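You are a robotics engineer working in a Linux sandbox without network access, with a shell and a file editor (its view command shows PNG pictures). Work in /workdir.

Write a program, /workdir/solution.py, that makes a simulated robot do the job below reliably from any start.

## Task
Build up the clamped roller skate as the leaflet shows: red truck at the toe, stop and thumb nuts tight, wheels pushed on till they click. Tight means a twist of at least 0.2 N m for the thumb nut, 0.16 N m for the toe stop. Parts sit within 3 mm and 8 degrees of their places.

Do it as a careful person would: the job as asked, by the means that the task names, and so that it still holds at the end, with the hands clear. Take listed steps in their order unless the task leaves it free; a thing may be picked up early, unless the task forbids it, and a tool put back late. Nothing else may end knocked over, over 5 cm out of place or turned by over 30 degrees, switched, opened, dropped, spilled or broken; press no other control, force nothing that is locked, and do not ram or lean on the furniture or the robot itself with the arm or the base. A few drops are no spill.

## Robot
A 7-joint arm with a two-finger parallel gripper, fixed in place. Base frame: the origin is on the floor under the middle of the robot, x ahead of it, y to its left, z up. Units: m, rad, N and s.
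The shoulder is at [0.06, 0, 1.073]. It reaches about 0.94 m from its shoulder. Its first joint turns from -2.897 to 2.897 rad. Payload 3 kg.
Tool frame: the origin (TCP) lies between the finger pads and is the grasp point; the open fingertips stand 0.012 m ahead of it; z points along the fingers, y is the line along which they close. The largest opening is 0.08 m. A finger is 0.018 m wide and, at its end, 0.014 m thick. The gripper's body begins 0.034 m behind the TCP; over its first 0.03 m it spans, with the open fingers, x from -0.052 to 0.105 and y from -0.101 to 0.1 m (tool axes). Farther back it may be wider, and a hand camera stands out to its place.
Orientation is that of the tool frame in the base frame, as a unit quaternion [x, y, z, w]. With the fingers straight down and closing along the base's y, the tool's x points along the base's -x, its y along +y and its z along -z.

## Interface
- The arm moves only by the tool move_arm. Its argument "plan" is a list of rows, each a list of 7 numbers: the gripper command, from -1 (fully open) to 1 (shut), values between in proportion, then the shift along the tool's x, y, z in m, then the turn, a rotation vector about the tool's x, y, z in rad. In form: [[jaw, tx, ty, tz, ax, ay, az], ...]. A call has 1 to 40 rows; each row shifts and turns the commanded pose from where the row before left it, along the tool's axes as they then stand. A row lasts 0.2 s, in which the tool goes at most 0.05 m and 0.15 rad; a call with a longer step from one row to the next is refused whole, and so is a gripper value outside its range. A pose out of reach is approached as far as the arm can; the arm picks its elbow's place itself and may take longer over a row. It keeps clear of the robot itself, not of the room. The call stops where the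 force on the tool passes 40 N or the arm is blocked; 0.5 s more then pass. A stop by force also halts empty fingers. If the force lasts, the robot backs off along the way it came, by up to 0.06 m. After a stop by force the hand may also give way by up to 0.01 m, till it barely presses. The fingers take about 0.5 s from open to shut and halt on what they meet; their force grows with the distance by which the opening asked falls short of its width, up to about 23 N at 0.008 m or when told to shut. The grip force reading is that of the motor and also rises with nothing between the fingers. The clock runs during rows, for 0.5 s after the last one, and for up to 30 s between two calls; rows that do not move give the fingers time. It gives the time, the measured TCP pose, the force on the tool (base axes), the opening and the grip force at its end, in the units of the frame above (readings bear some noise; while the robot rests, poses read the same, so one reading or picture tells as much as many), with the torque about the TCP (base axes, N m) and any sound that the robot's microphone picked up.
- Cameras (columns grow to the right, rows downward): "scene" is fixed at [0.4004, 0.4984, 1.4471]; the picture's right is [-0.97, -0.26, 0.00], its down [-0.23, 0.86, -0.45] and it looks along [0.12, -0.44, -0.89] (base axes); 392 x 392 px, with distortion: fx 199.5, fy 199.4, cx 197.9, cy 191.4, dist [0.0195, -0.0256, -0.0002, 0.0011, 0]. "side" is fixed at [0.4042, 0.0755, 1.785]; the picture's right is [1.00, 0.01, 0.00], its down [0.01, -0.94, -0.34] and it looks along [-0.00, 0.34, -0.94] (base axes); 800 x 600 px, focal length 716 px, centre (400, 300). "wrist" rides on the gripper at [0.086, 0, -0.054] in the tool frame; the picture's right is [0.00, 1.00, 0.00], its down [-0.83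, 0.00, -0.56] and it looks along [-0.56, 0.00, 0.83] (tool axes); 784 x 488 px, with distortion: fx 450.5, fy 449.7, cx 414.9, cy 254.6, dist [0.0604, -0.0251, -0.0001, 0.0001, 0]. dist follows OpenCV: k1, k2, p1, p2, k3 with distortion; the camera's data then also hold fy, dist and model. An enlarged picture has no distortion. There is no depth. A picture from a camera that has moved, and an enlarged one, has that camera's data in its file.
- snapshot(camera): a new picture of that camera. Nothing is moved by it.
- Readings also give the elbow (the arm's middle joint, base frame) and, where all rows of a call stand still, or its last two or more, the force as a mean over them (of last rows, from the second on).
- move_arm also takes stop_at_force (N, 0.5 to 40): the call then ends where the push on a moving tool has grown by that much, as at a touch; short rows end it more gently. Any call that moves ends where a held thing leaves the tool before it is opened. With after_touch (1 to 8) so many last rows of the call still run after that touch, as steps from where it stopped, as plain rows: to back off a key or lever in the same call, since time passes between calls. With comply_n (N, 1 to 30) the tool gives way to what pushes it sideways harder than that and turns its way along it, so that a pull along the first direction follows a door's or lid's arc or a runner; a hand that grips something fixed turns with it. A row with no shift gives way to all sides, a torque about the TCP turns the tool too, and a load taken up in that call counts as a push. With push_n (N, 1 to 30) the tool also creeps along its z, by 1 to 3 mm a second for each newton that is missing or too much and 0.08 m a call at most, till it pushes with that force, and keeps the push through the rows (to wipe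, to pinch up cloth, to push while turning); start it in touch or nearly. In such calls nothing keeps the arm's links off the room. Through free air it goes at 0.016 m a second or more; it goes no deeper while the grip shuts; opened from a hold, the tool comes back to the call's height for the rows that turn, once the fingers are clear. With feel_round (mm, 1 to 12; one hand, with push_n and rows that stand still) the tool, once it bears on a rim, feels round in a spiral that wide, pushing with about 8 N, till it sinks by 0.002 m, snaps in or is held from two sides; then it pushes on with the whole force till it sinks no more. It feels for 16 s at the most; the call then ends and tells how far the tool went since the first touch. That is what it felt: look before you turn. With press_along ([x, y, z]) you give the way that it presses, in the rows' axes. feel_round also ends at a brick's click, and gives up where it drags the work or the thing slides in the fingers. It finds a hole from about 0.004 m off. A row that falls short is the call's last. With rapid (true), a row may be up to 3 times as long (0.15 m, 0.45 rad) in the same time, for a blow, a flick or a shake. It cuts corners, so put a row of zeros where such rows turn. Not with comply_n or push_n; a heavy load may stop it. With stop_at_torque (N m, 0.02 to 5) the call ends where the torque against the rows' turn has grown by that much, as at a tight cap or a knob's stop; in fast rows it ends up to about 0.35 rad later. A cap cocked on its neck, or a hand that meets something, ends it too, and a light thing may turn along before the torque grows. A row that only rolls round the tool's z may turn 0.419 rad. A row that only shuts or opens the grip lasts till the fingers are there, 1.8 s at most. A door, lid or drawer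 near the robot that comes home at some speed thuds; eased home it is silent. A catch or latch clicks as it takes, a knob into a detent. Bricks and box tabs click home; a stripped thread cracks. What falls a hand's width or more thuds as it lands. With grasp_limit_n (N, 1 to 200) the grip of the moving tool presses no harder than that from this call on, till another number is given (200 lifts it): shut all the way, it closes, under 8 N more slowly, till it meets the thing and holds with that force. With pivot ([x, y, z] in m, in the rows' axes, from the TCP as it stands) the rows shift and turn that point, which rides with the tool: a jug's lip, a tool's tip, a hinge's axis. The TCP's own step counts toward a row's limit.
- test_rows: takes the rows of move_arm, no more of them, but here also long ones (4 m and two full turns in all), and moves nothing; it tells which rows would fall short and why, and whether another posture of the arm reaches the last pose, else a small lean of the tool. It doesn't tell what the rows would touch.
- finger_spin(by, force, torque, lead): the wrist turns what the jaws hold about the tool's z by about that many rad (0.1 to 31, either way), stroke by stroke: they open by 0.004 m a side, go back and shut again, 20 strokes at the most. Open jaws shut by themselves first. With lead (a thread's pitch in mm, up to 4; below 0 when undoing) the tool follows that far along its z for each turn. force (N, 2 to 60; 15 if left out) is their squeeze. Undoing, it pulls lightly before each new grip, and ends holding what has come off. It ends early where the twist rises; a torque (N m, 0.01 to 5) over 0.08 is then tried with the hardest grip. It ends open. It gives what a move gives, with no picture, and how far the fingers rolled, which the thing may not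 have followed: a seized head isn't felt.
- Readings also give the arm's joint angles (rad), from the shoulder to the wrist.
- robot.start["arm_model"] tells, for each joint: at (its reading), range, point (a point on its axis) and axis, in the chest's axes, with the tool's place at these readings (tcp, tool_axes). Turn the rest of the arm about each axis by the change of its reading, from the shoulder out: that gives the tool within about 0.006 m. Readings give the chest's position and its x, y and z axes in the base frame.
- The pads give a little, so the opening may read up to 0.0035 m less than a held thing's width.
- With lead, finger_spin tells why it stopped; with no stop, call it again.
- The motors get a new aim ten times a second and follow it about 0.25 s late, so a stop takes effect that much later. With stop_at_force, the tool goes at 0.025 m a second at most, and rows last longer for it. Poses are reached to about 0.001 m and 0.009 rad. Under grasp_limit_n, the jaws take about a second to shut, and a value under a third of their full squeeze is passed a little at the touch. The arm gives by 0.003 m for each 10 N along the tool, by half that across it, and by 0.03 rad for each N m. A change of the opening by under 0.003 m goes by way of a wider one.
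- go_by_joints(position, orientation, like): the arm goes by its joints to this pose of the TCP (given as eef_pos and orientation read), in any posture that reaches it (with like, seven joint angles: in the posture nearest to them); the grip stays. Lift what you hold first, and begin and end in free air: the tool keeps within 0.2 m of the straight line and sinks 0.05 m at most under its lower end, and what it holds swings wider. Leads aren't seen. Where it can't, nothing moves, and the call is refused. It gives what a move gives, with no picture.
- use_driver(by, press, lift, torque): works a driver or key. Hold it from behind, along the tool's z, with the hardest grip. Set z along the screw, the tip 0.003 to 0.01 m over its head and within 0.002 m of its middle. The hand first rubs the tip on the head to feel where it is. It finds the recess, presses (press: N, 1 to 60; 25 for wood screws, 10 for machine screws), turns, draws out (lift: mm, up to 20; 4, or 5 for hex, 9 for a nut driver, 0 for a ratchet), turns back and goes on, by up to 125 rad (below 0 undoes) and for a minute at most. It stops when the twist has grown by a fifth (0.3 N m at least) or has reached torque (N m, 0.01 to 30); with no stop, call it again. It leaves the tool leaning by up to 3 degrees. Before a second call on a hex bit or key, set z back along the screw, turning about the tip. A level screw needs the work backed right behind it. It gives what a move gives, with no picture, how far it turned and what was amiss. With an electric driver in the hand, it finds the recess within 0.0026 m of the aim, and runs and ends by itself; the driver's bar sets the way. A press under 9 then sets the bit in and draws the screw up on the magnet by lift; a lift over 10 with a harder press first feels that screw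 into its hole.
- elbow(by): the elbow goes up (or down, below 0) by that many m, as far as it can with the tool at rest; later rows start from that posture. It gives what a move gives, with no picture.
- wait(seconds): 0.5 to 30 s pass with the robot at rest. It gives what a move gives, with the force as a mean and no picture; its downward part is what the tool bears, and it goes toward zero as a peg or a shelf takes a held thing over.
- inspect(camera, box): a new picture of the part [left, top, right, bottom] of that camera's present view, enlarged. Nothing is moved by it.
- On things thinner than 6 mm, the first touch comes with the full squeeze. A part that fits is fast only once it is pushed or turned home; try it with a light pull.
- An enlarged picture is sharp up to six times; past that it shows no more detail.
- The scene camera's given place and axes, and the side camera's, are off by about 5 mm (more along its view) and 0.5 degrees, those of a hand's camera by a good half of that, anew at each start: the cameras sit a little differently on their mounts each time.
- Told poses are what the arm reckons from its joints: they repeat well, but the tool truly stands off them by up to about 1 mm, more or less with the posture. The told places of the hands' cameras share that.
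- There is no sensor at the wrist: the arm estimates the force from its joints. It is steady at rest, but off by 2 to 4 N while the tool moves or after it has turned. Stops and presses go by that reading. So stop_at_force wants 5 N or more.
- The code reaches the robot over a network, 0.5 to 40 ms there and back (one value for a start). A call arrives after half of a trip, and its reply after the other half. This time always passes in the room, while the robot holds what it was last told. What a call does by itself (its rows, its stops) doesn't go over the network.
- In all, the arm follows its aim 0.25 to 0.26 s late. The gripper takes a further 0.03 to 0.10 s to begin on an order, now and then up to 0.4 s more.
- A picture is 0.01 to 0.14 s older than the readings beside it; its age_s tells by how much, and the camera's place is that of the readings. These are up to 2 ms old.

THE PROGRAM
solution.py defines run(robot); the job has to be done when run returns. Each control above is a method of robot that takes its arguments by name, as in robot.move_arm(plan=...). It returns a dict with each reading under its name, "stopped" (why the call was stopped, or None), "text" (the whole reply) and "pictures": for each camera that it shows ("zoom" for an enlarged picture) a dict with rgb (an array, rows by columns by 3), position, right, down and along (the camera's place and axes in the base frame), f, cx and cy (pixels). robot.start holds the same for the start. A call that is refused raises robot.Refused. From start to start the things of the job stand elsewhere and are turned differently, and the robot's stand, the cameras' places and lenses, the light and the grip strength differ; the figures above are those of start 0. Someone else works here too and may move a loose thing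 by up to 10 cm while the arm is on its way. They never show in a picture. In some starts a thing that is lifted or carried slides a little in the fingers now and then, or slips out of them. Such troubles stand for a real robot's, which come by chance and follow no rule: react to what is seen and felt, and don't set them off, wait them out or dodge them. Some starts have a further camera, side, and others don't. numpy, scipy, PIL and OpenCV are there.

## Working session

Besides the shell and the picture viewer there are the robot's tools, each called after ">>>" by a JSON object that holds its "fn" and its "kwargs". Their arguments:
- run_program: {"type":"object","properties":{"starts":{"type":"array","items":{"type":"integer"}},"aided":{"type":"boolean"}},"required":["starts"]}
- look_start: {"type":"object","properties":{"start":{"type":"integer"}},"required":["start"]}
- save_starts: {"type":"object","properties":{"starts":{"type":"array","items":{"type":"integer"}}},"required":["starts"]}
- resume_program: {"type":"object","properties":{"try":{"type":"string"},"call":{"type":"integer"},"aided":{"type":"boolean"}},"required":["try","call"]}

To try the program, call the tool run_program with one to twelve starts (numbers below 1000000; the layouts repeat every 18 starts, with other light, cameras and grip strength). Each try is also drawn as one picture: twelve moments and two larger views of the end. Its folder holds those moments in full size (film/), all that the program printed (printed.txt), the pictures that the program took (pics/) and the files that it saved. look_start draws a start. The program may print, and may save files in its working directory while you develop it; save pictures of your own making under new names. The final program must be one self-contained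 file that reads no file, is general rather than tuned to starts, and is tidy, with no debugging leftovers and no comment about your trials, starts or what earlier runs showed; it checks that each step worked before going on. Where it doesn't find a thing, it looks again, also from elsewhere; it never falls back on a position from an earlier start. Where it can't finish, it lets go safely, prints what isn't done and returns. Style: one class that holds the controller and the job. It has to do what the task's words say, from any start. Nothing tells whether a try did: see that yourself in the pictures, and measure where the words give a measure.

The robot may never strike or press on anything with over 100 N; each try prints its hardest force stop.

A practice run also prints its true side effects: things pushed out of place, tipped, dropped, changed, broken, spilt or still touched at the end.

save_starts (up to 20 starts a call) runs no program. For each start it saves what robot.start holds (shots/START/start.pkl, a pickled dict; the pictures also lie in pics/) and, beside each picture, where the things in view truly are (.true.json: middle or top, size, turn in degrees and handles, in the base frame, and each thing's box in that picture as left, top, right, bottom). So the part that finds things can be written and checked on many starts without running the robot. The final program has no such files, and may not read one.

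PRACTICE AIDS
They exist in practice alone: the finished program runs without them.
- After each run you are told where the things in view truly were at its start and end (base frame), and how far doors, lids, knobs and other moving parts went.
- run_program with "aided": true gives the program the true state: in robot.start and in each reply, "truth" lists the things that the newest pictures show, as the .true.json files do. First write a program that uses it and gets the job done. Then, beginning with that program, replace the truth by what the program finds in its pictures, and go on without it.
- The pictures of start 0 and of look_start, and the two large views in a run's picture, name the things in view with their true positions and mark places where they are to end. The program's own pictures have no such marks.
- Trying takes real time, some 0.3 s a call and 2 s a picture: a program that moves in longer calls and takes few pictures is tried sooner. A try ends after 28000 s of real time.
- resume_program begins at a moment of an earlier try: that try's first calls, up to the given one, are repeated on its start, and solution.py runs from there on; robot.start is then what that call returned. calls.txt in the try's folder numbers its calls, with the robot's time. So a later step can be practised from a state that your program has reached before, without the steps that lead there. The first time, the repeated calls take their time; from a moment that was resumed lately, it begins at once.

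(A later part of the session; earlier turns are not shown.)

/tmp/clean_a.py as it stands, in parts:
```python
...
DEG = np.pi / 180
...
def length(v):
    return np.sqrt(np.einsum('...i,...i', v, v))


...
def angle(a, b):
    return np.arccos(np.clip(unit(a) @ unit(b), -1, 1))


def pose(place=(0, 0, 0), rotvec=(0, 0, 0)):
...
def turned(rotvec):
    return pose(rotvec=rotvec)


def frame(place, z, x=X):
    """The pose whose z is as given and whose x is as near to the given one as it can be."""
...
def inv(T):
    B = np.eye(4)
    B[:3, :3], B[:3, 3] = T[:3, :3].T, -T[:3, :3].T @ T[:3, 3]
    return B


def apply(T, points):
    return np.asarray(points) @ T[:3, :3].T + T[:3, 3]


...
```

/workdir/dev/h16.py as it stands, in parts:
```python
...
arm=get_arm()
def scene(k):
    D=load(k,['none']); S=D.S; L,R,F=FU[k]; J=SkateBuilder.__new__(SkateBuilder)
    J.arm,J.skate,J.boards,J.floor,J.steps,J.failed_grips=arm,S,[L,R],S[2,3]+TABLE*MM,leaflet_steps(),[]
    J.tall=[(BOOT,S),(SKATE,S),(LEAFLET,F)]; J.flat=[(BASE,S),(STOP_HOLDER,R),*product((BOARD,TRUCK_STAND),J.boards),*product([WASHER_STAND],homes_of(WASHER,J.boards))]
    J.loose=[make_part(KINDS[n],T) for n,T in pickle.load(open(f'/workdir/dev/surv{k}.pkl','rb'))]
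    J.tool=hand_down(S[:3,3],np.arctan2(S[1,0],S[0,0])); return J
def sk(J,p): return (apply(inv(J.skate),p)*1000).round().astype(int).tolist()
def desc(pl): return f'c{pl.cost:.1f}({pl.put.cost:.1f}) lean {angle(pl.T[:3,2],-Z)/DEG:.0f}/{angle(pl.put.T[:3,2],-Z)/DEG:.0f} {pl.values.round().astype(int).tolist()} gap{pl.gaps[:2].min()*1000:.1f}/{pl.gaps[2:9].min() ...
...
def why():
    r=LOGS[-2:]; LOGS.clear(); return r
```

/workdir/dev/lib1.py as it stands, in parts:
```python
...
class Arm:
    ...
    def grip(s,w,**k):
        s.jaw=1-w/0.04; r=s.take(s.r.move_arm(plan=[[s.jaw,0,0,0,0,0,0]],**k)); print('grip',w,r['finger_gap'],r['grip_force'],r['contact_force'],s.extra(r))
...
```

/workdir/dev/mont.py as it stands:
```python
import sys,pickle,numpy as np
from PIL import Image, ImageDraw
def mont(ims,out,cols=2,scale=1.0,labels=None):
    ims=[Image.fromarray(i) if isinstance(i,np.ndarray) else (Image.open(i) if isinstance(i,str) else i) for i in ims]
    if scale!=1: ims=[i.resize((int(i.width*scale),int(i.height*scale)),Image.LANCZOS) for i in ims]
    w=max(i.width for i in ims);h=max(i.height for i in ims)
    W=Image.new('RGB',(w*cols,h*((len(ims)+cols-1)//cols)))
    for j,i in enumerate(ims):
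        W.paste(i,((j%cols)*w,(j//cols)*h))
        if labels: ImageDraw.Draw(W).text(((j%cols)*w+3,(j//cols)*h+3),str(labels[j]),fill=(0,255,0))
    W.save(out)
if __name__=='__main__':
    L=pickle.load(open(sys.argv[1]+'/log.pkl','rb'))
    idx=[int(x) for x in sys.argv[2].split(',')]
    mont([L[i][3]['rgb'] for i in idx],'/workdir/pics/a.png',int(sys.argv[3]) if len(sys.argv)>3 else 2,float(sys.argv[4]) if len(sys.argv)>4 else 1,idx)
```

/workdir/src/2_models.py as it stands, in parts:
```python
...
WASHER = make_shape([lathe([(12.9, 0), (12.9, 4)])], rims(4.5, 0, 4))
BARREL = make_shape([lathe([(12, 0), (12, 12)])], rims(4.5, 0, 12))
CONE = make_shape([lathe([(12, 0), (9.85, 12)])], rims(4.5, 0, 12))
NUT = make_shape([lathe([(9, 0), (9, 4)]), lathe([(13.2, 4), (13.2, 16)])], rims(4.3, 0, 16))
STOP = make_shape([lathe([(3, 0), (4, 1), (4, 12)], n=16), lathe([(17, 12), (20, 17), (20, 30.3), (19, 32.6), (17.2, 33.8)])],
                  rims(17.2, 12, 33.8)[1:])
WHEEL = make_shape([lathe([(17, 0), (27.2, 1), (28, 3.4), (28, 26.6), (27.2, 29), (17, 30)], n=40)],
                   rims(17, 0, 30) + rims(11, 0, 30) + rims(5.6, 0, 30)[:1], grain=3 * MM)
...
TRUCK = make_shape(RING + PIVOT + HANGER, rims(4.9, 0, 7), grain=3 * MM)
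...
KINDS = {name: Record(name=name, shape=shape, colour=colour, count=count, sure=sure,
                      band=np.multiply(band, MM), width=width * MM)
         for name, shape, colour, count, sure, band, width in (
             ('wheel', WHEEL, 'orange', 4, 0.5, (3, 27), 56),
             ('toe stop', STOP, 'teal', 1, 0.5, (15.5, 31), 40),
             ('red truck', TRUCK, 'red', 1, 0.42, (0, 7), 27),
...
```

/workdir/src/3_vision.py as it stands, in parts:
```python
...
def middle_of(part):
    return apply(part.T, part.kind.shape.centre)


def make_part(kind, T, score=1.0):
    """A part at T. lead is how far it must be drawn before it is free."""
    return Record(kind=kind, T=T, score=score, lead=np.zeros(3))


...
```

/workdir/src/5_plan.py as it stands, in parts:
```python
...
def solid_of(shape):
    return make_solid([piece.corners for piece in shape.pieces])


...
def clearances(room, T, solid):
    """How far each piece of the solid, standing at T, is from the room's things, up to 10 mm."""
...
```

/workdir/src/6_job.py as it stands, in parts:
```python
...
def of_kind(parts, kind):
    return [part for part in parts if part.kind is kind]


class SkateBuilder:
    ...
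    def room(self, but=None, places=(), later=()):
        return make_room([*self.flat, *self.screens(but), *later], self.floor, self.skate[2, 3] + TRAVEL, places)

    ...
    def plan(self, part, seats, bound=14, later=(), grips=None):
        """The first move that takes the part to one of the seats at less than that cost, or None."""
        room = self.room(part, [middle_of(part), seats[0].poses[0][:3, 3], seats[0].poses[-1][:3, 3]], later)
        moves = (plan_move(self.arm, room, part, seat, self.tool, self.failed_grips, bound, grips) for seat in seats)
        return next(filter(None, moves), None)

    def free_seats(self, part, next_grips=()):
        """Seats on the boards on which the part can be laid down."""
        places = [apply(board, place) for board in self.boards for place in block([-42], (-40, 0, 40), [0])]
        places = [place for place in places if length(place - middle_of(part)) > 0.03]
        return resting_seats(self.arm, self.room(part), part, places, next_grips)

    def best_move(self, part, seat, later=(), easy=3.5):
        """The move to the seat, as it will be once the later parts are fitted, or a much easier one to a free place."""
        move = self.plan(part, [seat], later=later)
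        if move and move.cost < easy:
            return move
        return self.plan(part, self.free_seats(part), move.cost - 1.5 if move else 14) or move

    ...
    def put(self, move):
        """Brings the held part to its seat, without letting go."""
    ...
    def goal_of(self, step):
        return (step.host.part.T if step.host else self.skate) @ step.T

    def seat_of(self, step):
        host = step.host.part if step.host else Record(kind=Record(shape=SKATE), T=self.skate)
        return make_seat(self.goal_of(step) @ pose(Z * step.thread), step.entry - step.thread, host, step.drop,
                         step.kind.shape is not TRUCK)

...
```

View /workdir/dev/m.png

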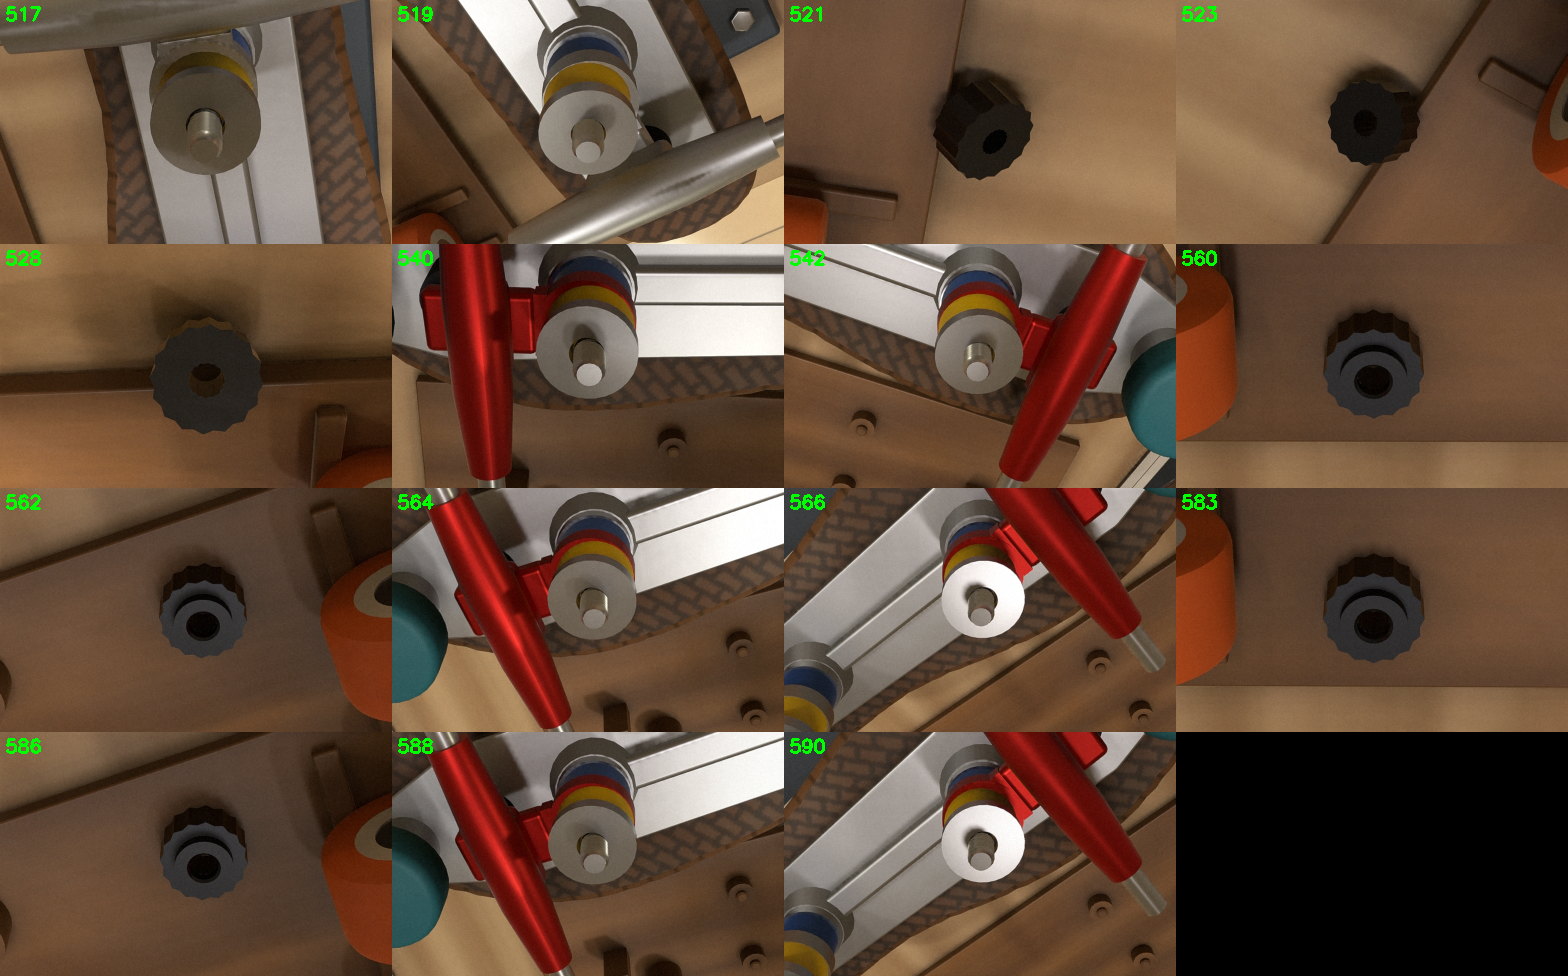

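```bash
cd /workdir; cat dev/surv.py | head -30; cat > dev/n17.py <<'P'
from h16 import *
J=scene(17)
for p in J.loose: print(p.kind.name, sk(J,middle_of(p)), middle_of(p), round(angle(p.T[:3,2],Z)/DEG))
print(J.arm.shoulder, J.skate)
for s in J.steps[:11]:
    s.part=make_part(s.kind,J.goal_of(s))
J.loose=[p for p in J.loose if p.kind.name in('wheel','thumb nut')]
seat=J.seat_of(J.steps[11])
for p in of_kind(J.loose,KINDS['thumb nut']):
    t=time.time()
    print(desc(J.plan(p,[seat])),why())
    for s in J.free_seats(p): print('  ',desc(J.plan(p,[s])),why(),time.time()-t)
P
python3 dev/n17.py; grep -h -A3 "pick thumb nut" runs/*start5417/log.txt runs/*start1817/log.txt | head -40
```

```text
from h import *
FU=pickle.load(open('/workdir/dev/furn.pkl','rb')); G=pickle.load(open('/workdir/dev/truth.pkl','rb'))
NAME={'washer':'washer','blue':'blue cushion','yellow':'yellow cushion','nut':'thumb nut','red':'red truck','silver':'silver truck','wheel':'wheel'}
def masks_for(kind,views,gains,screens,S): return [mask_of(kind,v,gains,screens+[(BASE,S)]*(kind.colour in('black','metal'))) for v in views]
def survey(V,S,fixed,boards):
    gains=white_balance(V); found=[]; floor=S[2,3]+TABLE*MM
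    for kind in KINDS.values():
        scr=fixed+[(p.kind.shape,p.T) for p in found]
        masks=masks_for(kind,V,gains,scr,S); sh=kind.shape; size=min(sh.radius,32*MM)
        spots=spots_of(V,masks,S@pose(Z*(TABLE*MM+.8*size)),size)
        found+=find_parts(kind,kind.count,V,masks,scr,floor,homes_of(sh,boards),spots[:kind.count+4])
    return found
def err(f,k):
    sh=f.kind.shape; best=None
    for kd,T,sc,t in G[k]:
        if NAME[kd]!=f.kind.name: continue
        d=length(apply(T,sh.centre)-apply(f.T,sh.centre))*1000
        a=length(rotvec_of(inv(T)@f.T)) if sh is TRUCK else angle(T[:3,2],f.T[:3,2])
        if sh is WASHER or sh is BARREL or sh is WHEEL: a=min(a,np.pi-a)
        if best is None or d<best[0]: best=(d,a/DEG)
    return best or (-1,-1)
if __name__=='__main__':
  for k in eval(sys.argv[1]):
    D=load(k,['survey']); t=time.time()
    fixed=[(BOOT,D.S),(SKATE,D.S),(LEAFLET,FU[k][2])]
    R=survey(D.V,D.S,fixed,FU[k][:2]); s=f'{k} {time.time()-t:.0f}s n={len(R)}'
    for f in R:
        d,a=err(f,k)
        if d>4 or a>15 or f.score<.35: s+=f" | {f.kind.name[:6]} s{f.score:.2f} e{d:.0f}/{a:.0f}"
        if d<0: s+=f" (stop {angle(f.T[:3,2],Z)/DEG:.0f} z{(f.T[2,3]-.74)*1000:.0f})"
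wheel [-121, -245, -95] [0.623 0.342 0.775] 90
wheel [-139, 241, -94] [0.137 0.324 0.776] 90
wheel [-121, -165, -94] [0.543 0.342 0.776] 90
wheel [-144, 161, -93] [0.217 0.32  0.777] 90
toe stop [64, -297, -115] [0.676 0.526 0.755] 4
red truck [156, -68, -118] [0.447 0.619 0.752] 22
blue cushion [-166, 66, -124] [0.311 0.297 0.746] 2
blue cushion [1, -70, -118] [0.449 0.464 0.751] 35
yellow cushion [-170, -43, -124] [0.421 0.293 0.746] 2
yellow cushion [-74, 57, -115] [0.321 0.389 0.754] 1
thumb nut [-140, 329, -122] [0.049 0.324 0.747] 1
thumb nut [-70, -301, -120] [0.679 0.392 0.75 ] 36
silver truck [76, 120, -108] [0.259 0.539 0.762] 31
washer [2, 139, -109] [0.24  0.465 0.761] 2
washer [26, -205, -110] [0.584 0.488 0.76 ] 2
washer [25, -150, -109] [0.528 0.488 0.761] 2
washer [4, 193, -109] [0.185 0.468 0.761] 2
[0.06  0.    1.073] [[ 0.003 -1.    -0.     0.378]
 [ 1.     0.003 -0.     0.463]
 [ 0.    -0.     1.     0.87 ]
 [ 0.     0.     0.     1.   ]]
c0.6(0.1) lean 15/15 [15, -15, 4, 0, 7, 0] gap10.0/8.5/2.8 []
   c0.6(0.1) lean 15/15 [15, -15, 4, 0, 7, 0] gap10.0/8.5/2.8 [] 0.8290688991546631
   c3.4(2.3) lean 31/60 [170, 30, 5, 0, 7, 0] gap10.0/8.6/2.8 [{'find_drop': (116, inf)}, {'find_drop': (123, inf)}] 5.3439860343933105
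c1.0(0.3) lean 11/25 [172, -25, 6, 0, 7, 0] gap10.0/10.0/3.7 []
   c1.0(0.3) lean 11/25 [172, -25, 6, 0, 7, 0] gap10.0/10.0/3.7 [] 0.695704460144043
   c2.8(1.0) lean 24/40 [14, 53, 12, 1, 7, 0] gap10.0/6.5/2.7 [{'find_drop': (179, inf)}, {'find_drop': (184, inf)}] 11.433761358261108
  pick thumb nut at [ -70. -300. -119.] t37 c0.8 lean 12/25 [151, -25, 4, 0, 7, 0]
  067 pregrasp NUT s0.55 c0.00 d[-1.5  0.6 -0. ] r[0. 0. 0.]
  gap 25.8 of 26.4
  068 inhand NUT s0.43 c0.00 d[ 0.1 -0.1  0.5] r[ 0.3 -0.5 -0. ]
--
  pick thumb nut at [-141.  329. -123.] t1 c0.3 lean 1/1 [281, 1, 3, 1, 5, 0]
  072 pregrasp NUT s0.52 c0.00 d[ 1.1 -0.3  0.5] r[0. 0. 0.]
  gap 25.5 of 26.4
  073 inhand NUT s0.54 c0.00 d[-0.2  0.1  0.8] r[-0.3 -0.1 -0. ]grep: runs/*start1817/log.txt: No such file or directory
```

```bash
cd /workdir; cat src/4_arm.py; sed -n 1,80p src/1_geometry.py; cat runs/030_start7217/pics/560_zoom.json
```

```text
# ---------------------------------------------------------------------------------------- the arm

def make_arm(start):
    """The arm's model, with the wrist's place in the tool's frame and its greatest distance from the shoulder."""
    model = start['arm_model']
    chest = frame(start['chest position'], start['chest axes'][2], start['chest axes'][0])
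    tool, points = frame(model['tcp'], model['tool_axes'][2], model['tool_axes'][0]), np.array(model['point'])
    return Record(chest=chest, tool=tool, points=points, axes=np.array(model['axis']), at=np.array(model['at']),
                  limits=np.array(model['range']), shoulder=apply(chest, points[0]), wrist=apply(inv(tool), points[4]),
                  span=length(points[[0, 4]] - points[3]).sum())


def forward(arm, q):
    """The tool's pose, its Jacobian and the joints' places at the joint angles q."""
    T, axes, places = arm.chest, [], []
    for axis, point, change in zip(arm.axes, arm.points, q - arm.at):
        axes.append(T[:3, :3] @ axis)
        places.append(apply(T, point))
        link = turned(axis * change)
        link[:3, 3] = point - link[:3, :3] @ point
        T = T @ link
    T, axes, places = T @ arm.tool, np.array(axes), np.array(places)
    return T, np.vstack([cross(axes, T[:3, 3] - places).T, axes.T]), places


def wrist_pose(arm, T):
    """About where the wrist is when the tool is at T and the elbow is high."""
    x, y, _ = (arm.shoulder + 0.3 * Z - T[:3, 3]) @ T[:3, :3]
    return T @ pose(Z * arm.wrist[2], Z * math.atan2(y, x)) @ pose(X * math.hypot(*arm.wrist[:2]))


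def stretch_cost(arm, T):
    """What it costs to reach out as far, or to fold up as tightly, as T needs."""
    far = length(wrist_pose(arm, T)[:3, 3] - arm.shoulder)
    return max(0, 1.25 - (arm.span - far) / (16 * MM)) ** 6 + max(0, (0.31 - far) / (30 * MM)) ** 2


def posture_for(arm, T, seed=None):
    """Joint angles with the elbow high and off the limits that put the tool at T, or None."""
    low, high = arm.limits.T + [[0.06], [-0.06]]
    high[1], low[3] = 1.45, 0.62
    q = seed
    if seed is None:
        toward = T[:3, 3] - 0.2 * T[:3, 2] - arm.shoulder
        swing, middle = np.arctan2(toward[1], toward[0]), arm.limits[6].mean()
        roll = swing - np.arctan2(T[0, 1] + T[1, 0], T[0, 0] - T[1, 1]) + np.pi
        q = np.array([swing, 0.3, 0, 1.9, 0, 1, (roll - middle + np.pi) % (2 * np.pi) - np.pi + middle])
    q, free = np.clip(q, low, high), np.array([1, 1, 0.05, 1, 1, 1, 1])
    for _ in range(30):
        now, J, _ = forward(arm, q)
        miss = np.r_[T[:3, 3] - now[:3, 3], rotvec_of(T @ inv(now))]
        if abs(miss).max() < 1e-3:
            return q if abs(q[2]) < 1.1 else None
        weight = free
        for _ in range(2):
            step = weight * (J.T @ np.linalg.solve((J * weight) @ J.T + 1e-4 * np.eye(6), miss))
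            weight = free * ~(((q <= low) & (step < 0)) | ((q >= high) & (step > 0)))
        q = np.clip(q + step / max(1, abs(step).max() / 0.4), low, high)
    return None


"""Builds up the clamped roller skate in the leaflet's order.

Things are found by fitting edge models of them to pictures of the wrist camera, which is first
calibrated on the skate and the fingers. Grips and paths are chosen with a clearance model of the
hand. Each part is measured again in the fingers before it is set down, and looked at afterwards.
"""
import heapq
import math
from functools import lru_cache
from itertools import product
from types import SimpleNamespace as Record

import cv2
import numpy as np
from scipy import fft
from scipy.spatial import ConvexHull
from scipy.spatial.transform import Rotation

MM = 0.001
DEG = np.pi / 180
X, Y, Z = np.eye(3)


# ------------------------------------------------------------------------------------------ poses

def unit(v):
    v = np.asarray(v, float)
    return v / (length(v)[..., None] + 1e-12)


def length(v):
    return np.sqrt(np.einsum('...i,...i', v, v))


def cross(a, b):
    return a[..., [1, 2, 0]] * b[..., [2, 0, 1]] - a[..., [2, 0, 1]] * b[..., [1, 2, 0]]


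def angle(a, b):
    return np.arccos(np.clip(unit(a) @ unit(b), -1, 1))


def pose(place=(0, 0, 0), rotvec=(0, 0, 0)):
    turn = math.hypot(*rotvec)
    x, y, z = (float(part) / (turn or 1) for part in rotvec)
    c, s, k = math.cos(turn), math.sin(turn), 1 - math.cos(turn)
    return np.array([[c + k * x * x, k * x * y - s * z, k * x * z + s * y, place[0]],
                     [k * x * y + s * z, c + k * y * y, k * y * z - s * x, place[1]],
                     [k * x * z - s * y, k * y * z + s * x, c + k * z * z, place[2]], [0, 0, 0, 1]])


def turned(rotvec):
    return pose(rotvec=rotvec)


def frame(place, z, x=X):
    """The pose whose z is as given and whose x is as near to the given one as it can be."""
    z = unit(z)
    y = unit(np.cross(z, x if length(np.cross(z, x)) > 1e-3 else np.roll(x, 1)))
    T = pose(place)
    T[:3, :3] = np.column_stack([np.cross(y, z), y, z])
    return T


def inv(T):
    B = np.eye(4)
    B[:3, :3], B[:3, 3] = T[:3, :3].T, -T[:3, :3].T @ T[:3, 3]
    return B


def apply(T, points):
    return np.asarray(points) @ T[:3, :3].T + T[:3, 3]


def rotvec_of(T):
    return Rotation.from_matrix(T[:3, :3]).as_rotvec()


def heading(yaw):
    return np.array([np.cos(yaw), np.sin(yaw), 0.0])
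{"position": [0.473, 0.4041, 1.0753], "right": [-0.0008, 1.0, 0.0028], "down": [0.8268, -0.0009, 0.5626], "along": [0.5626, 0.0027, -0.8268], "f": 2654.3, "cx": 394.3, "cy": 550.8, "age_s": 0.026}
```

```bash
cd /workdir; cat > dev/n17.py <<'P'
from h16 import *
J=scene(17)
for s in J.steps[:11]:
    s.part=make_part(s.kind,J.goal_of(s))
J.loose=[p for p in J.loose if p.kind.name in('wheel','thumb nut')]
seat=J.seat_of(J.steps[11])
p=of_kind(J.loose,KINDS['thumb nut'])[1]
p.T=frame([.64,.404,.747+.016],-Z)
t=time.time()
print(desc(J.plan(p,[seat])),why(),time.time()-t)
for s in J.free_seats(p): print('  ',desc(J.plan(p,[s])),why(),time.time()-t)
P
python3 dev/n17.py
```

```text
NONE [{'gauge': (230, 14.6)}] 0.5956103801727295
   NONE [{'gauge': (230, 14.6)}] 1.1761164665222168
   NONE [{'find_drop': (51, inf)}, {'gauge': (338, 5.3), 'in_reach': (31, 5.3), 'improve': (30, 3.2), 'find_put': (30, 3.7), 'find_route': (2, inf)}] 10.550219774246216
```

```bash
cd /workdir; cat >> dev/n17.py <<'P'
import h as H
old=H.plan_set
def ps(arm,room,shape,grip,seat,before,bound=np.inf):
    r=old(arm,room,shape,grip,seat,before,bound)
    print('set pitch',round(angle(grip.held[:3,2],Z)/DEG),'lean',round(angle(before[:3,2],-Z)/DEG),'held',(grip.held[:3,3]*1000).round(),'bound',round(bound,1), r and (round(r.cost,1),round(r.drop*1000,1),round(angle(r.T[:3,2],-Z)/DEG)), LOGS[-1] if not r else '')
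    return r
H.plan_set=ps
ow=H.way_up
def wu(g,T,top):
    r=ow(g,T,top); print('way',bool(r),(g(T)*1000).round(1)); return r
H.way_up=wu
print(desc(J.plan(p,[J.free_seats(p)[1]])))
P
python3 dev/n17.py
```

```text
NONE [{'gauge': (230, 14.6)}] 0.6072511672973633
   NONE [{'gauge': (230, 14.6)}] 1.2139630317687988
   NONE [{'find_drop': (51, inf)}, {'gauge': (338, 5.3), 'in_reach': (31, 5.3), 'improve': (30, 3.2), 'find_put': (30, 3.7), 'find_route': (2, inf)}] 11.163351774215698
set pitch 31 lean 31 held [-0.  0.  1.] bound 12.5 None {'find_drop': (155, inf)}
set pitch 33 lean 33 held [-1.  0.  3.] bound 12.3 None {'find_drop': (155, inf)}
set pitch 18 lean 18 held [-1.  0.  1.] bound 12.9 None {'find_drop': (51, inf)}
set pitch 21 lean 21 held [-0.  0.  2.] bound 12.5 None {'find_drop': (102, inf)}
set pitch 15 lean 15 held [-0.  0.  1.] bound 12.8 None {}
set pitch 18 lean 18 held [1. 0. 1.] bound 12.7 None {'find_drop': (51, inf)}
set pitch 16 lean 16 held [-0.  0.  2.] bound 12.8 None {}
set pitch 17 lean 17 held [1. 0. 1.] bound 12.7 None {}
set pitch 18 lean 18 held [-0.  0.  2.] bound 12.7 None {}
set pitch 17 lean 17 held [0. 0. 1.] bound 12.7 None {}
set pitch 17 lean 17 held [-0.  0.  2.] bound 12.6 None {}
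set pitch 19 lean 19 held [-0.  0.  2.] bound 12.8 None {'find_drop': (51, inf)}
set pitch 18 lean 18 held [-0.  0.  2.] bound 12.6 None {'find_drop': (51, inf)}
set pitch 17 lean 17 held [-0.  0.  2.] bound 12.7 None {}
set pitch 17 lean 17 held [0. 0. 2.] bound 12.7 None {}
set pitch 30 lean 30 held [1. 0. 1.] bound 12.4 (np.float64(2.1), np.float64(3.6), 60) 
way True [10.  10.  10.  10.  10.  10.  10.   7.4 10.   2.7 10.   2.8 10.   9.2  1.4]
set pitch 17 lean 17 held [-0.  0.  2.] bound 12.6 None {}
set pitch 15 lean 15 held [-0.  0.  2.] bound 12.8 None {}
set pitch 14 lean 14 held [-0.  0.  1.] bound 12.8 None {}
set pitch 30 lean 30 held [-0.  0.  1.] bound 12.6 None {'find_drop': (155, inf)}
set pitch 29 lean 29 held [1. 0. 1.] bound 12.5 (np.float64(2.3), np.float64(5.8), 61) 
way True [10.  10.  10.  10.  10.  10.  10.   8.  10.   2.6 10.   2.6 10.   9.8  1.4]
set pitch 16 lean 16 held [-0.  0.  2.] bound 12.7 None {}
set pitch 18 lean 18 held [-0.  0.  2.] bound 12.7 None {}
set pitch 16 lean 16 held [-0.  0.  2.] bound 12.8 None {}
set pitch 17 lean 17 held [1. 0. 2.] bound 12.8 None {}
set pitch 17 lean 17 held [-0.  0.  1.] bound 12.6 None {}
set pitch 17 lean 17 held [-0.  0.  2.] bound 12.6 None {}
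set pitch 17 lean 17 held [-0.  0.  2.] bound 12.7 None {}
set pitch 21 lean 21 held [-0.  0.  2.] bound 12.5 None {'find_drop': (103, inf)}
set pitch 18 lean 18 held [-0.  0.  2.] bound 12.6 None {'find_drop': (51, inf)}
NONE
```

```bash
cd /workdir; cat dev/flip.py; cat dev/par.sh; cat dev/rep.sh; for f in runs/02*/log.txt; do grep -H -B6 -A0 "left the tool" $f | grep -E "pick |left the tool" | grep -v '!!' | cut -c1-150; done | head -70
```

```text
from h16 import *
def chain(J,truck,step):
    for n in range(5):
        t=time.time(); seat=J.seat_of(step); m=J.best_move(truck,seat,easy=3.5+2*n)
        if not m: print('    NONE',why(),flush=True); return
        if m.seat is seat: print(f'    seat {desc(m)} {m.make.__name__[5:9]} {time.time()-t:.0f}s',flush=True); return
        G=m.put.goal; roll=np.degrees(np.arctan2(-G[2,0],G[2,2]))
        print(f'    park roll {roll:.0f} drop {m.put.drop*1000:.0f} {desc(m)} {m.make.__name__[5:9]} {time.time()-t:.0f}s',flush=True)
        if True:
            G=G@turned(Y*((-21 if abs(roll)<90 else -154)-roll)*DEG); G[2,3]+=J.boards[0][2,3]-apply(G,TRUCK.corners)[:,2].min()
        truck.T=G; J.tool=m.put.route[0]
if sys.argv[1]=='s':
    J=state('025_start7216',427); truck=of_kind(J.loose,KINDS['silver truck'])[0]; print(truck.T[2]); chain(J,truck,J.steps[6])
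else:
  dice=np.random.default_rng(int(sys.argv[1]))
  for k in map(int,sys.argv[2:]):
    J=scene(k); truck=of_kind(J.loose,KINDS['silver truck'])[0]; room=J.room(truck)
    while True:
        T=J.skate@pose(np.array([dice.uniform(-120,120),dice.uniform(-300,300),0])*MM,Z*dice.uniform(0,7))@turned(-Y*154*DEG)
        on=any((abs(apply(inv(b),T[:3,3])[:2])<(.165,.085)).all() for b in J.boards)
        T[2,3]+=J.floor+.008*on-apply(T,TRUCK.corners)[:,2].min()
        if clearances(room,pose(Z*.006)@T,solid_of(TRUCK)).min()>.003: break
    truck.T=T; print(k,sk(J,middle_of(truck)),flush=True); chain(J,truck,J.steps[6])
#!/bin/bash
(timeout 560 python3 $1 "range(0,18,2)" > /tmp/a.txt 2>&1 & timeout 560 python3 $1 "range(1,18,2)" > /tmp/b.txt 2>&1; wait); cat /tmp/a.txt /tmp/b.txt
#!/bin/bash
for d in /workdir/runs/$1_*; do echo "## $(basename $d) $(tail -1 $d/log.txt | cut -c1-60) $(tail -1 $d/printed.txt | cut -c1-50)"; awk '/^==/{h=$2" "$3" "$4" c"$(NF-2)} /^!!|blocked|felt|short|missed|thud|crack|passed its limit|was blocked|low: [a-z]|park|refused|pop/{ if(h!=""){print "=",h; h=""}; print substr($0,1,110)}' $d/log.txt | head -${2:-14}; done
runs/023_start5411/log.txt-  pick toe stop at [  52. -344. -113.] t180 park c3.1 lean 31/59 [317, -149, -4, 0, 8, 0]
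runs/023_start5411/log.txt:    #43 move_arm row 12: the held thing left the tool thud, thud
runs/023_start5411/log.txt-  pick toe stop at [ -42. -242. -102.] t96 c3.2 lean 26/71 [31, 71, -1, 0, 7, 0]
runs/023_start5411/log.txt:    #104 go_by_joints the held thing left the tool 
runs/023_start5411/log.txt-  pick washer at [  56.  196. -109.] t0 c0.2 lean 0/0 [105, 0, 0, 0, 7, 0]
runs/023_start5411/log.txt:    #458 go_by_joints the held thing left the tool thud
runs/024_start5410/log.txt-  pick yellow cushion at [ -94.  102. -124.] t0 c0.8 lean 5/4 [77, 4, 7, 0, 7, 0]
runs/024_start5410/log.txt:    #352 go_by_joints the held thing left the tool 
runs/024_start5415/log.txt-  pick washer at [   9. -197. -108.] t0 c0.1 lean 0/0 [285, 0, 0, 0, 7, 0]
runs/024_start5415/log.txt:    #424 go_by_joints the held thing left the tool thud, thud
runs/024_start5415/log.txt-  pick thumb nut at [   3.  264. -113.] t1 c0.0 lean 1/0 [68, 0, 0, 0, 8, 0]
runs/024_start5415/log.txt:    #538 move_arm row 11: the held thing left the tool 
runs/024_start5417/log.txt-  pick silver truck at [  76.  120. -108.] t31 c1.3 lean 16/20 [90, 20, 5, -19, 2, 7, 0]
runs/024_start5417/log.txt:    #258 move_arm row 8: the held thing left the tool 
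runs/028_start7212/log.txt-  pick silver truck at [ 81. 209. -99.] t2 c0.9 lean 1/1 [90, 0, 6, 20, -1, 7, 0]
runs/028_start7212/log.txt:    #321 move_arm row 8: the held thing left the tool 
runs/028_start9016/log.txt-  pick silver truck at [ -43.  204. -109.] t21 park c3.1 lean 24/42 [90, 24, 5, -33, 20, 7, 0]
runs/028_start9016/log.txt:    #72 move_arm row 13: the held thing left the tool 
runs/028_start9016/log.txt-  pick washer at [   2. -138. -110.] t0 c1.1 lean 14/14 [308, 14, 2, 0, 5, 0]
runs/028_start9016/log.txt:    #226 move_arm row 12: the held thing left the tool thud
runs/028_start9016/log.txt-  pick blue cushion at [ 170.  138. -119.] t32 c1.6 lean 6/38 [140, 38, 7, -1, 7, 0]
runs/028_start9016/log.txt:    #366 go_by_joints the held thing left the tool thud, thud
```

```bash
cd /workdir; cat > dev/drop.py <<'P'
from h16 import *
def level(J,p):
    if any((abs(apply(inv(b),p)[:2])<(.165,.085)).all() for b in J.boards): return J.floor+.008
    if (abs(apply(inv(J.skate),p)[:2])<(.13,.065)).all(): return J.floor+.008
    return J.floor
def rest(J,sh,T):
    T=T.copy(); T[2,3]+=level(J,apply(T,sh.centre))-apply(T,sh.corners)[:,2].min(); return T
def make(seed):
    dice=np.random.default_rng(seed); k=seed%18; J=scene(k); n=int(dice.integers(17)); J.doubts=[]
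    for s in J.steps[:n+1]:
        seat=J.seat_of(s); part=min(of_kind(J.loose,s.kind),key=lambda p:length(middle_of(p)-seat.poses[0][:3,3]))
        if s is not J.steps[n]: J.loose=[p for p in J.loose if p is not part]; s.part=make_part(s.kind,J.goal_of(s))
    sh=part.kind.shape; room=J.room(part); a=middle_of(part); b=seat.poses[0][:3,3]
    tilt=dice.choice({id(TRUCK):[-21,-154,-154],id(WASHER):[0],id(BARREL):[0,90],id(CONE):[0,180,180,80],id(NUT):[0,180,180,90],id(STOP):[180,96],id(WHEEL):[0,180,90]}[id(sh)])
    while True:
        p=a+(b-a)*dice.random()*(dice.random()<.4)+dice.normal(0,.05,3)
        A=turned(Z*dice.uniform(0,7))@turned(Y*tilt*DEG); T=rest(J,sh,pose(p-apply(A,sh.centre))@A)
        c=apply(T,sh.corners); lv=[level(J,q) for q in c[::3]]
        if sk(J,p)[0]>-190 and max(lv)-level(J,apply(T,sh.centre))<.001 and clearances(room,pose(Z*.002)@T,solid_of(sh)).min()>0: break
    part.T=T; return J,J.steps[n],part,f'{seed} L{k} s{n} {part.kind.name} t{tilt} {sk(J,middle_of(part))}'
def landed(J,part,m):
    G=m.put.goal; sh=part.kind.shape
    if sh is TRUCK:
        roll=np.degrees(np.arctan2(-G[2,0],G[2,2])); G=G@turned(Y*((-21 if abs(roll)<90 else -154)-roll)*DEG)
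    part.T=rest(J,sh,G); J.tool=m.put.route[0]
def chain(J,step,part):
    out=[]
    for n in range(5):
        seat=J.seat_of(step); m=J.best_move(part,seat,easy=3.5+2*n)
        if not m: return False,out+['NONE']
        if m.seat is seat: return True,out+[f'seat {m.cost:.1f}']
        landed(J,part,m); out.append(f'park {m.cost:.1f} t{angle(part.T[:3,2],Z)/DEG:.0f}')
    return False,out+['LOOP']
if __name__=='__main__':
  for seed in eval(sys.argv[1]):
    J,step,part,name=make(seed); t=time.time(); ok,out=chain(J,step,part)
    print('ok  ' if ok else 'FAIL',name,' | '.join(out),f'{time.time()-t:.0f}s',flush=True)
P
(python3 dev/drop.py "range(0,300,2)" > /tmp/d0a.txt 2>&1 & python3 dev/drop.py "range(1,300,2)" > /tmp/d0b.txt 2>&1; wait); cat /tmp/d0?.txt | grep -c ^ok;  cat /tmp/d0?.txt | grep -v ^ok
```

```text
Still running in the background as job /tmp/bash_jobs.1000/a619135fe2fa (pid 9319).
```

```bash
cat /tmp/d0?.txt | grep -c ^ok;  cat /tmp/d0?.txt | grep -v ^ok; tail -n 3 /tmp/d0?.txt; ps aux | grep drop.py | head
```

```text
94
FAIL 6 L6 s7 yellow cushion t180 [125, 24, -116] park 4.4 t90 | park 0.9 t90 | park 0.7 t90 | park 0.9 t90 | park 0.7 t90 | LOOP 84s
FAIL 8 L8 s12 thumb nut t180 [-141, -73, -122] NONE 16s
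FAIL 12 L12 s10 washer t0 [37, -25, -120] NONE 41s
FAIL 14 L14 s2 washer t0 [-106, 173, -120] NONE 32s
FAIL 16 L16 s9 washer t0 [122, -82, -128] NONE 14s
FAIL 46 L10 s8 yellow cushion t80 [-106, 27, -109] NONE 24s
FAIL 56 L2 s6 silver truck t-154 [186, 110, -114] NONE 5s
FAIL 58 L4 s8 yellow cushion t180 [-68, 81, -124] NONE 27s
FAIL 62 L8 s7 yellow cushion t180 [-96, -59, -116] park 5.9 t90 | park 0.5 t90 | park 0.5 t90 | park 0.4 t90 | park 0.5 t90 | LOOP 97s
FAIL 64 L10 s8 yellow cushion t80 [-69, 61, -109] park 8.0 t90 | park 0.9 t90 | park 0.8 t90 | park 0.8 t90 | park 0.8 t90 | LOOP 111s
FAIL 68 L14 s8 yellow cushion t180 [168, -256, -124] NONE 19s
FAIL 74 L2 s3 blue cushion t90 [36, 39, -110] NONE 7s
FAIL 82 L10 s12 thumb nut t90 [-100, 57, -109] NONE 47s
FAIL 92 L2 s7 yellow cushion t180 [-163, 57, -124] NONE 30s
FAIL 94 L4 s0 toe stop t180 [-8, -342, -113] NONE 17s
FAIL 102 L12 s7 yellow cushion t0 [47, -41, -116] NONE 114s
FAIL 106 L16 s9 washer t0 [120, -267, -120] NONE 2s
FAIL 108 L0 s0 toe stop t96 [44, -47, -101] NONE 19s
FAIL 1 L1 s8 yellow cushion t180 [149, 203, -116] NONE 13s
FAIL 9 L9 s7 yellow cushion t80 [-62, -28, -109] NONE 3s
FAIL 19 L1 s10 washer t0 [-72, 49, -120] NONE 53s
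FAIL 23 L5 s0 toe stop t96 [17, -20, -101] NONE 2s
FAIL 25 L7 s8 yellow cushion t0 [26, 10, -116] NONE 18s
FAIL 37 L1 s2 washer t0 [10, -3, -120] NONE 7s
FAIL 41 L5 s11 thumb nut t90 [4, -3, -109] NONE 4s
FAIL 43 L7 s8 yellow cushion t180 [-159, 72, -124] NONE 14s
FAIL 57 L3 s1 washer t0 [88, 140, -120] NONE 44s
FAIL 77 L5 s1 washer t0 [4, 17, -120] NONE 22s
FAIL 87 L15 s10 washer t0 [4, -32, -120] NONE 45s
FAIL 95 L5 s7 yellow cushion t180 [40, -33, -116] park 10.1 t90 | park 0.7 t90 | park 0.8 t90 | park 0.7 t90 | park 0.8 t90 | LOOP 133s
FAIL 123 L15 s0 toe stop t96 [69, -280, -101] NONE 17s
FAIL 125 L17 s7 yellow cushion t80 [-57, 49, -109] NONE 12s
FAIL 131 L5 s7 yellow cushion t180 [179, -31, -124] NONE 6s
FAIL 135 L9 s8 yellow cushion t180 [94, -132, -116] NONE 29s
FAIL 139 L13 s7 yellow cushion t180 [34, -2, -116] NONE 14s
==> /tmp/d0a.txt <==
FAIL 108 L0 s0 toe stop t96 [44, -47, -101] NONE 19s
ok   110 L2 s10 washer t0 [-91, 98, -128] seat 1.9 3s
ok   112 L4 s3 blue cushion t0 [67, 85, -124] seat 4.7 9s

==> /tmp/d0b.txt <==
FAIL 139 L13 s7 yellow cushion t180 [34, -2, -116] NONE 14s
ok   141 L15 s6 silver truck t-154 [180, 137, -106] park 1.4 t154 | park 6.0 t21 | seat 0.6 18s
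ok   143 L17 s15 wheel t180 [-21, -343, -115] park 2.8 t90 | seat 0.5 20s
agent     9480  0.0  0.0   4320  2616 ?        S    18:09   0:00 grep drop.py
```

```bash
cd /workdir; pkill -f drop.py; python3 - <<'P'
import glob,re
for f in sorted(glob.glob('runs/0*/log.txt')):
    L=open(f).read().split('\n'); last=None; pend=None
    for l in L:
        m=re.match(r'\s+pick (.*) at (\[.*?\]) (t\d+)',l)
        if m:
            if pend and pend[0][0]==m.group(1): print(f[5:19],pend[0],pend[1],'->',m.group(2),m.group(3))
            if pend and pend[0][0]==m.group(1): pend=None
            last=m.groups()
        if 'left the tool' in l and l.strip().startswith('#') and last: pend=(last,l.split()[1][:4])
    if pend: print(f[5:19],pend,'-> ?')
P
```

```text
016_start5/log ('washer', '[  25. -140. -109.]', 't0') move -> [  24. -141. -109.] t0
017_start13/lo ('blue cushion', '[ -10.  223. -115.]', 't1') move -> [  -9.  223. -115.] t1
017_start3604/ ('washer', '[   8.  186. -110.]', 't0') move -> [   9.  186. -109.] t0
017_start3611/ ('washer', '[  26. -150. -110.]', 't0') move -> [  25. -150. -110.] t0
017_start3611/ ('washer', '[  26. -205. -109.]', 't0') go_b -> [ 158.   20. -128.] t0
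017_start3611/ ('washer', '[ 158.   20. -128.]', 't0') move -> [ 168.   33. -128.] t0
017_start3611/ ('thumb nut', '[ -49. -372. -123.]', 't2') move -> [ -47. -373. -123.] t1
019_start13/lo ('yellow cushion', '[  57. -121. -116.]', 't1') move -> [  57. -122. -115.] t1
023_start5411/ ('toe stop', '[  52. -344. -113.]', 't180') move -> [ -31. -459. -113.] t180
023_start5411/ ('toe stop', '[ -42. -242. -102.]', 't96') go_b -> [ -42. -273. -107.] t42
023_start5411/ ('washer', '[  56.  196. -109.]', 't0') go_b -> [  63.  120. -127.] t0
024_start5410/ ('yellow cushion', '[ -94.  102. -124.]', 't0') go_b -> [ -96.  105. -124.] t0
024_start5415/ ('washer', '[   9. -197. -108.]', 't0') go_b -> [  30. -138. -113.] t26
024_start5415/ ('thumb nut', '[   3.  264. -113.]', 't1') move -> [   5.  265. -114.] t1
024_start5417/ ('silver truck', '[  76.  120. -108.]', 't31') move -> [  75.  129. -108.] t37
028_start7212/ ('silver truck', '[ 81. 209. -99.]', 't2') move -> [ 163.  151. -110.] t155
028_start9016/ ('silver truck', '[ -43.  204. -109.]', 't21') move -> [  -5.  171. -109.] t25
028_start9016/ ('washer', '[   2. -138. -110.]', 't0') move -> [  24.  149. -110.] t0
028_start9016/ ('blue cushion', '[ 170.  138. -119.]', 't32') go_b -> [ 105.  337. -119.] t90
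```

```bash
cd /workdir; cp -r src /tmp/src_v1; cp -r src dev/src_v1; cat /tmp/d0?.txt | grep -E "yellow.* t(80|180)|nut t(90|180)|stop" | sort -k5,7 | cut -c1-130
```

```text
FAIL 8 L8 s12 thumb nut t180 [-141, -73, -122] NONE 16s
ok   78 L6 s12 thumb nut t180 [17, -350, -122] park 3.5 t90 | seat 4.8 12s
ok   83 L11 s12 thumb nut t180 [-31, -424, -122] park 3.5 t90 | seat 5.3 14s
ok   84 L12 s11 thumb nut t180 [-8, -260, -114] park 3.4 t90 | seat 3.3 10s
ok   90 L0 s11 thumb nut t180 [-86, -310, -122] park 3.5 t90 | seat 4.7 12s
ok   91 L1 s12 thumb nut t180 [-44, 359, -122] park 3.6 t90 | seat 4.2 17s
FAIL 41 L5 s11 thumb nut t90 [4, -3, -109] NONE 4s
FAIL 82 L10 s12 thumb nut t90 [-100, 57, -109] NONE 47s
ok   104 L14 s11 thumb nut t90 [23, 92, -117] park 1.4 t90 | seat 4.1 28s
ok   17 L17 s12 thumb nut t90 [-185, 89, -117] park 1.3 t90 | seat 3.4 3s
ok   28 L10 s11 thumb nut t90 [-50, -209, -109] seat 3.4 1s
ok   4 L4 s12 thumb nut t90 [-178, -357, -117] park 0.4 t90 | seat 4.9 3s
ok   5 L5 s11 thumb nut t90 [40, 290, -109] seat 2.8 1s
FAIL 94 L4 s0 toe stop t180 [-8, -342, -113] NONE 17s
ok   49 L13 s0 toe stop t180 [39, -54, -105] park 6.0 t90 | seat 2.9 7s
ok   81 L9 s0 toe stop t180 [132, -309, -113] park 3.4 t90 | seat 3.2 6s
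FAIL 108 L0 s0 toe stop t96 [44, -47, -101] NONE 19s
FAIL 123 L15 s0 toe stop t96 [69, -280, -101] NONE 17s
FAIL 23 L5 s0 toe stop t96 [17, -20, -101] NONE 2s
ok   147 L3 s0 toe stop t96 [-75, -237, -101] seat 2.9 1s
ok   27 L9 s0 toe stop t96 [41, 46, -101] park 4.5 t90 | seat 3.2 3s
ok   69 L15 s0 toe stop t96 [74, -150, -101] park 5.0 t90 | seat 2.9 23s
FAIL 1 L1 s8 yellow cushion t180 [149, 203, -116] NONE 13s
FAIL 131 L5 s7 yellow cushion t180 [179, -31, -124] NONE 6s
FAIL 135 L9 s8 yellow cushion t180 [94, -132, -116] NONE 29s
FAIL 139 L13 s7 yellow cushion t180 [34, -2, -116] NONE 14s
FAIL 145 L1 s8 yellow cushion t180 [8, 78, -124] NONE 39s
FAIL 43 L7 s8 yellow cushion t180 [-159, 72, -124] NONE 14s
FAIL 58 L4 s8 yellow cushion t180 [-68, 81, -124] NONE 27s
FAIL 6 L6 s7 yellow cushion t180 [125, 24, -116] park 4.4 t90 | park 0.9 t90 | park 0.7 t90 | park 0.9 t90 | park 0.7 t90 | LOOP 8
FAIL 62 L8 s7 yellow cushion t180 [-96, -59, -116] park 5.9 t90 | park 0.5 t90 | park 0.5 t90 | park 0.4 t90 | park 0.5 t90 | LOOP
FAIL 68 L14 s8 yellow cushion t180 [168, -256, -124] NONE 19s
FAIL 92 L2 s7 yellow cushion t180 [-163, 57, -124] NONE 30s
FAIL 95 L5 s7 yellow cushion t180 [40, -33, -116] park 10.1 t90 | park 0.7 t90 | park 0.8 t90 | park 0.7 t90 | park 0.8 t90 | LOOP
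ok   61 L7 s7 yellow cushion t180 [-91, -33, -116] park 7.1 t90 | park 0.9 t90 | seat 4.4 35s
ok   63 L9 s7 yellow cushion t180 [87, 48, -116] park 5.1 t90 | park 0.9 t90 | seat 4.3 44s
FAIL 125 L17 s7 yellow cushion t80 [-57, 49, -109] NONE 12s
FAIL 46 L10 s8 yellow cushion t80 [-106, 27, -109] NONE 24s
FAIL 64 L10 s8 yellow cushion t80 [-69, 61, -109] park 8.0 t90 | park 0.9 t90 | park 0.8 t90 | park 0.8 t90 | park 0.8 t90 | LOOP 
FAIL 9 L9 s7 yellow cushion t80 [-62, -28, -109] NONE 3s
ok   119 L11 s7 yellow cushion t80 [-70, 123, -117] park 2.5 t90 | park 0.3 t90 | seat 5.6 92s
ok   133 L7 s8 yellow cushion t80 [-164, 123, -117] park 1.4 t90 | seat 3.6 38s
ok   137 L11 s8 yellow cushion t80 [-95, -346, -117] seat 2.9 1s
```

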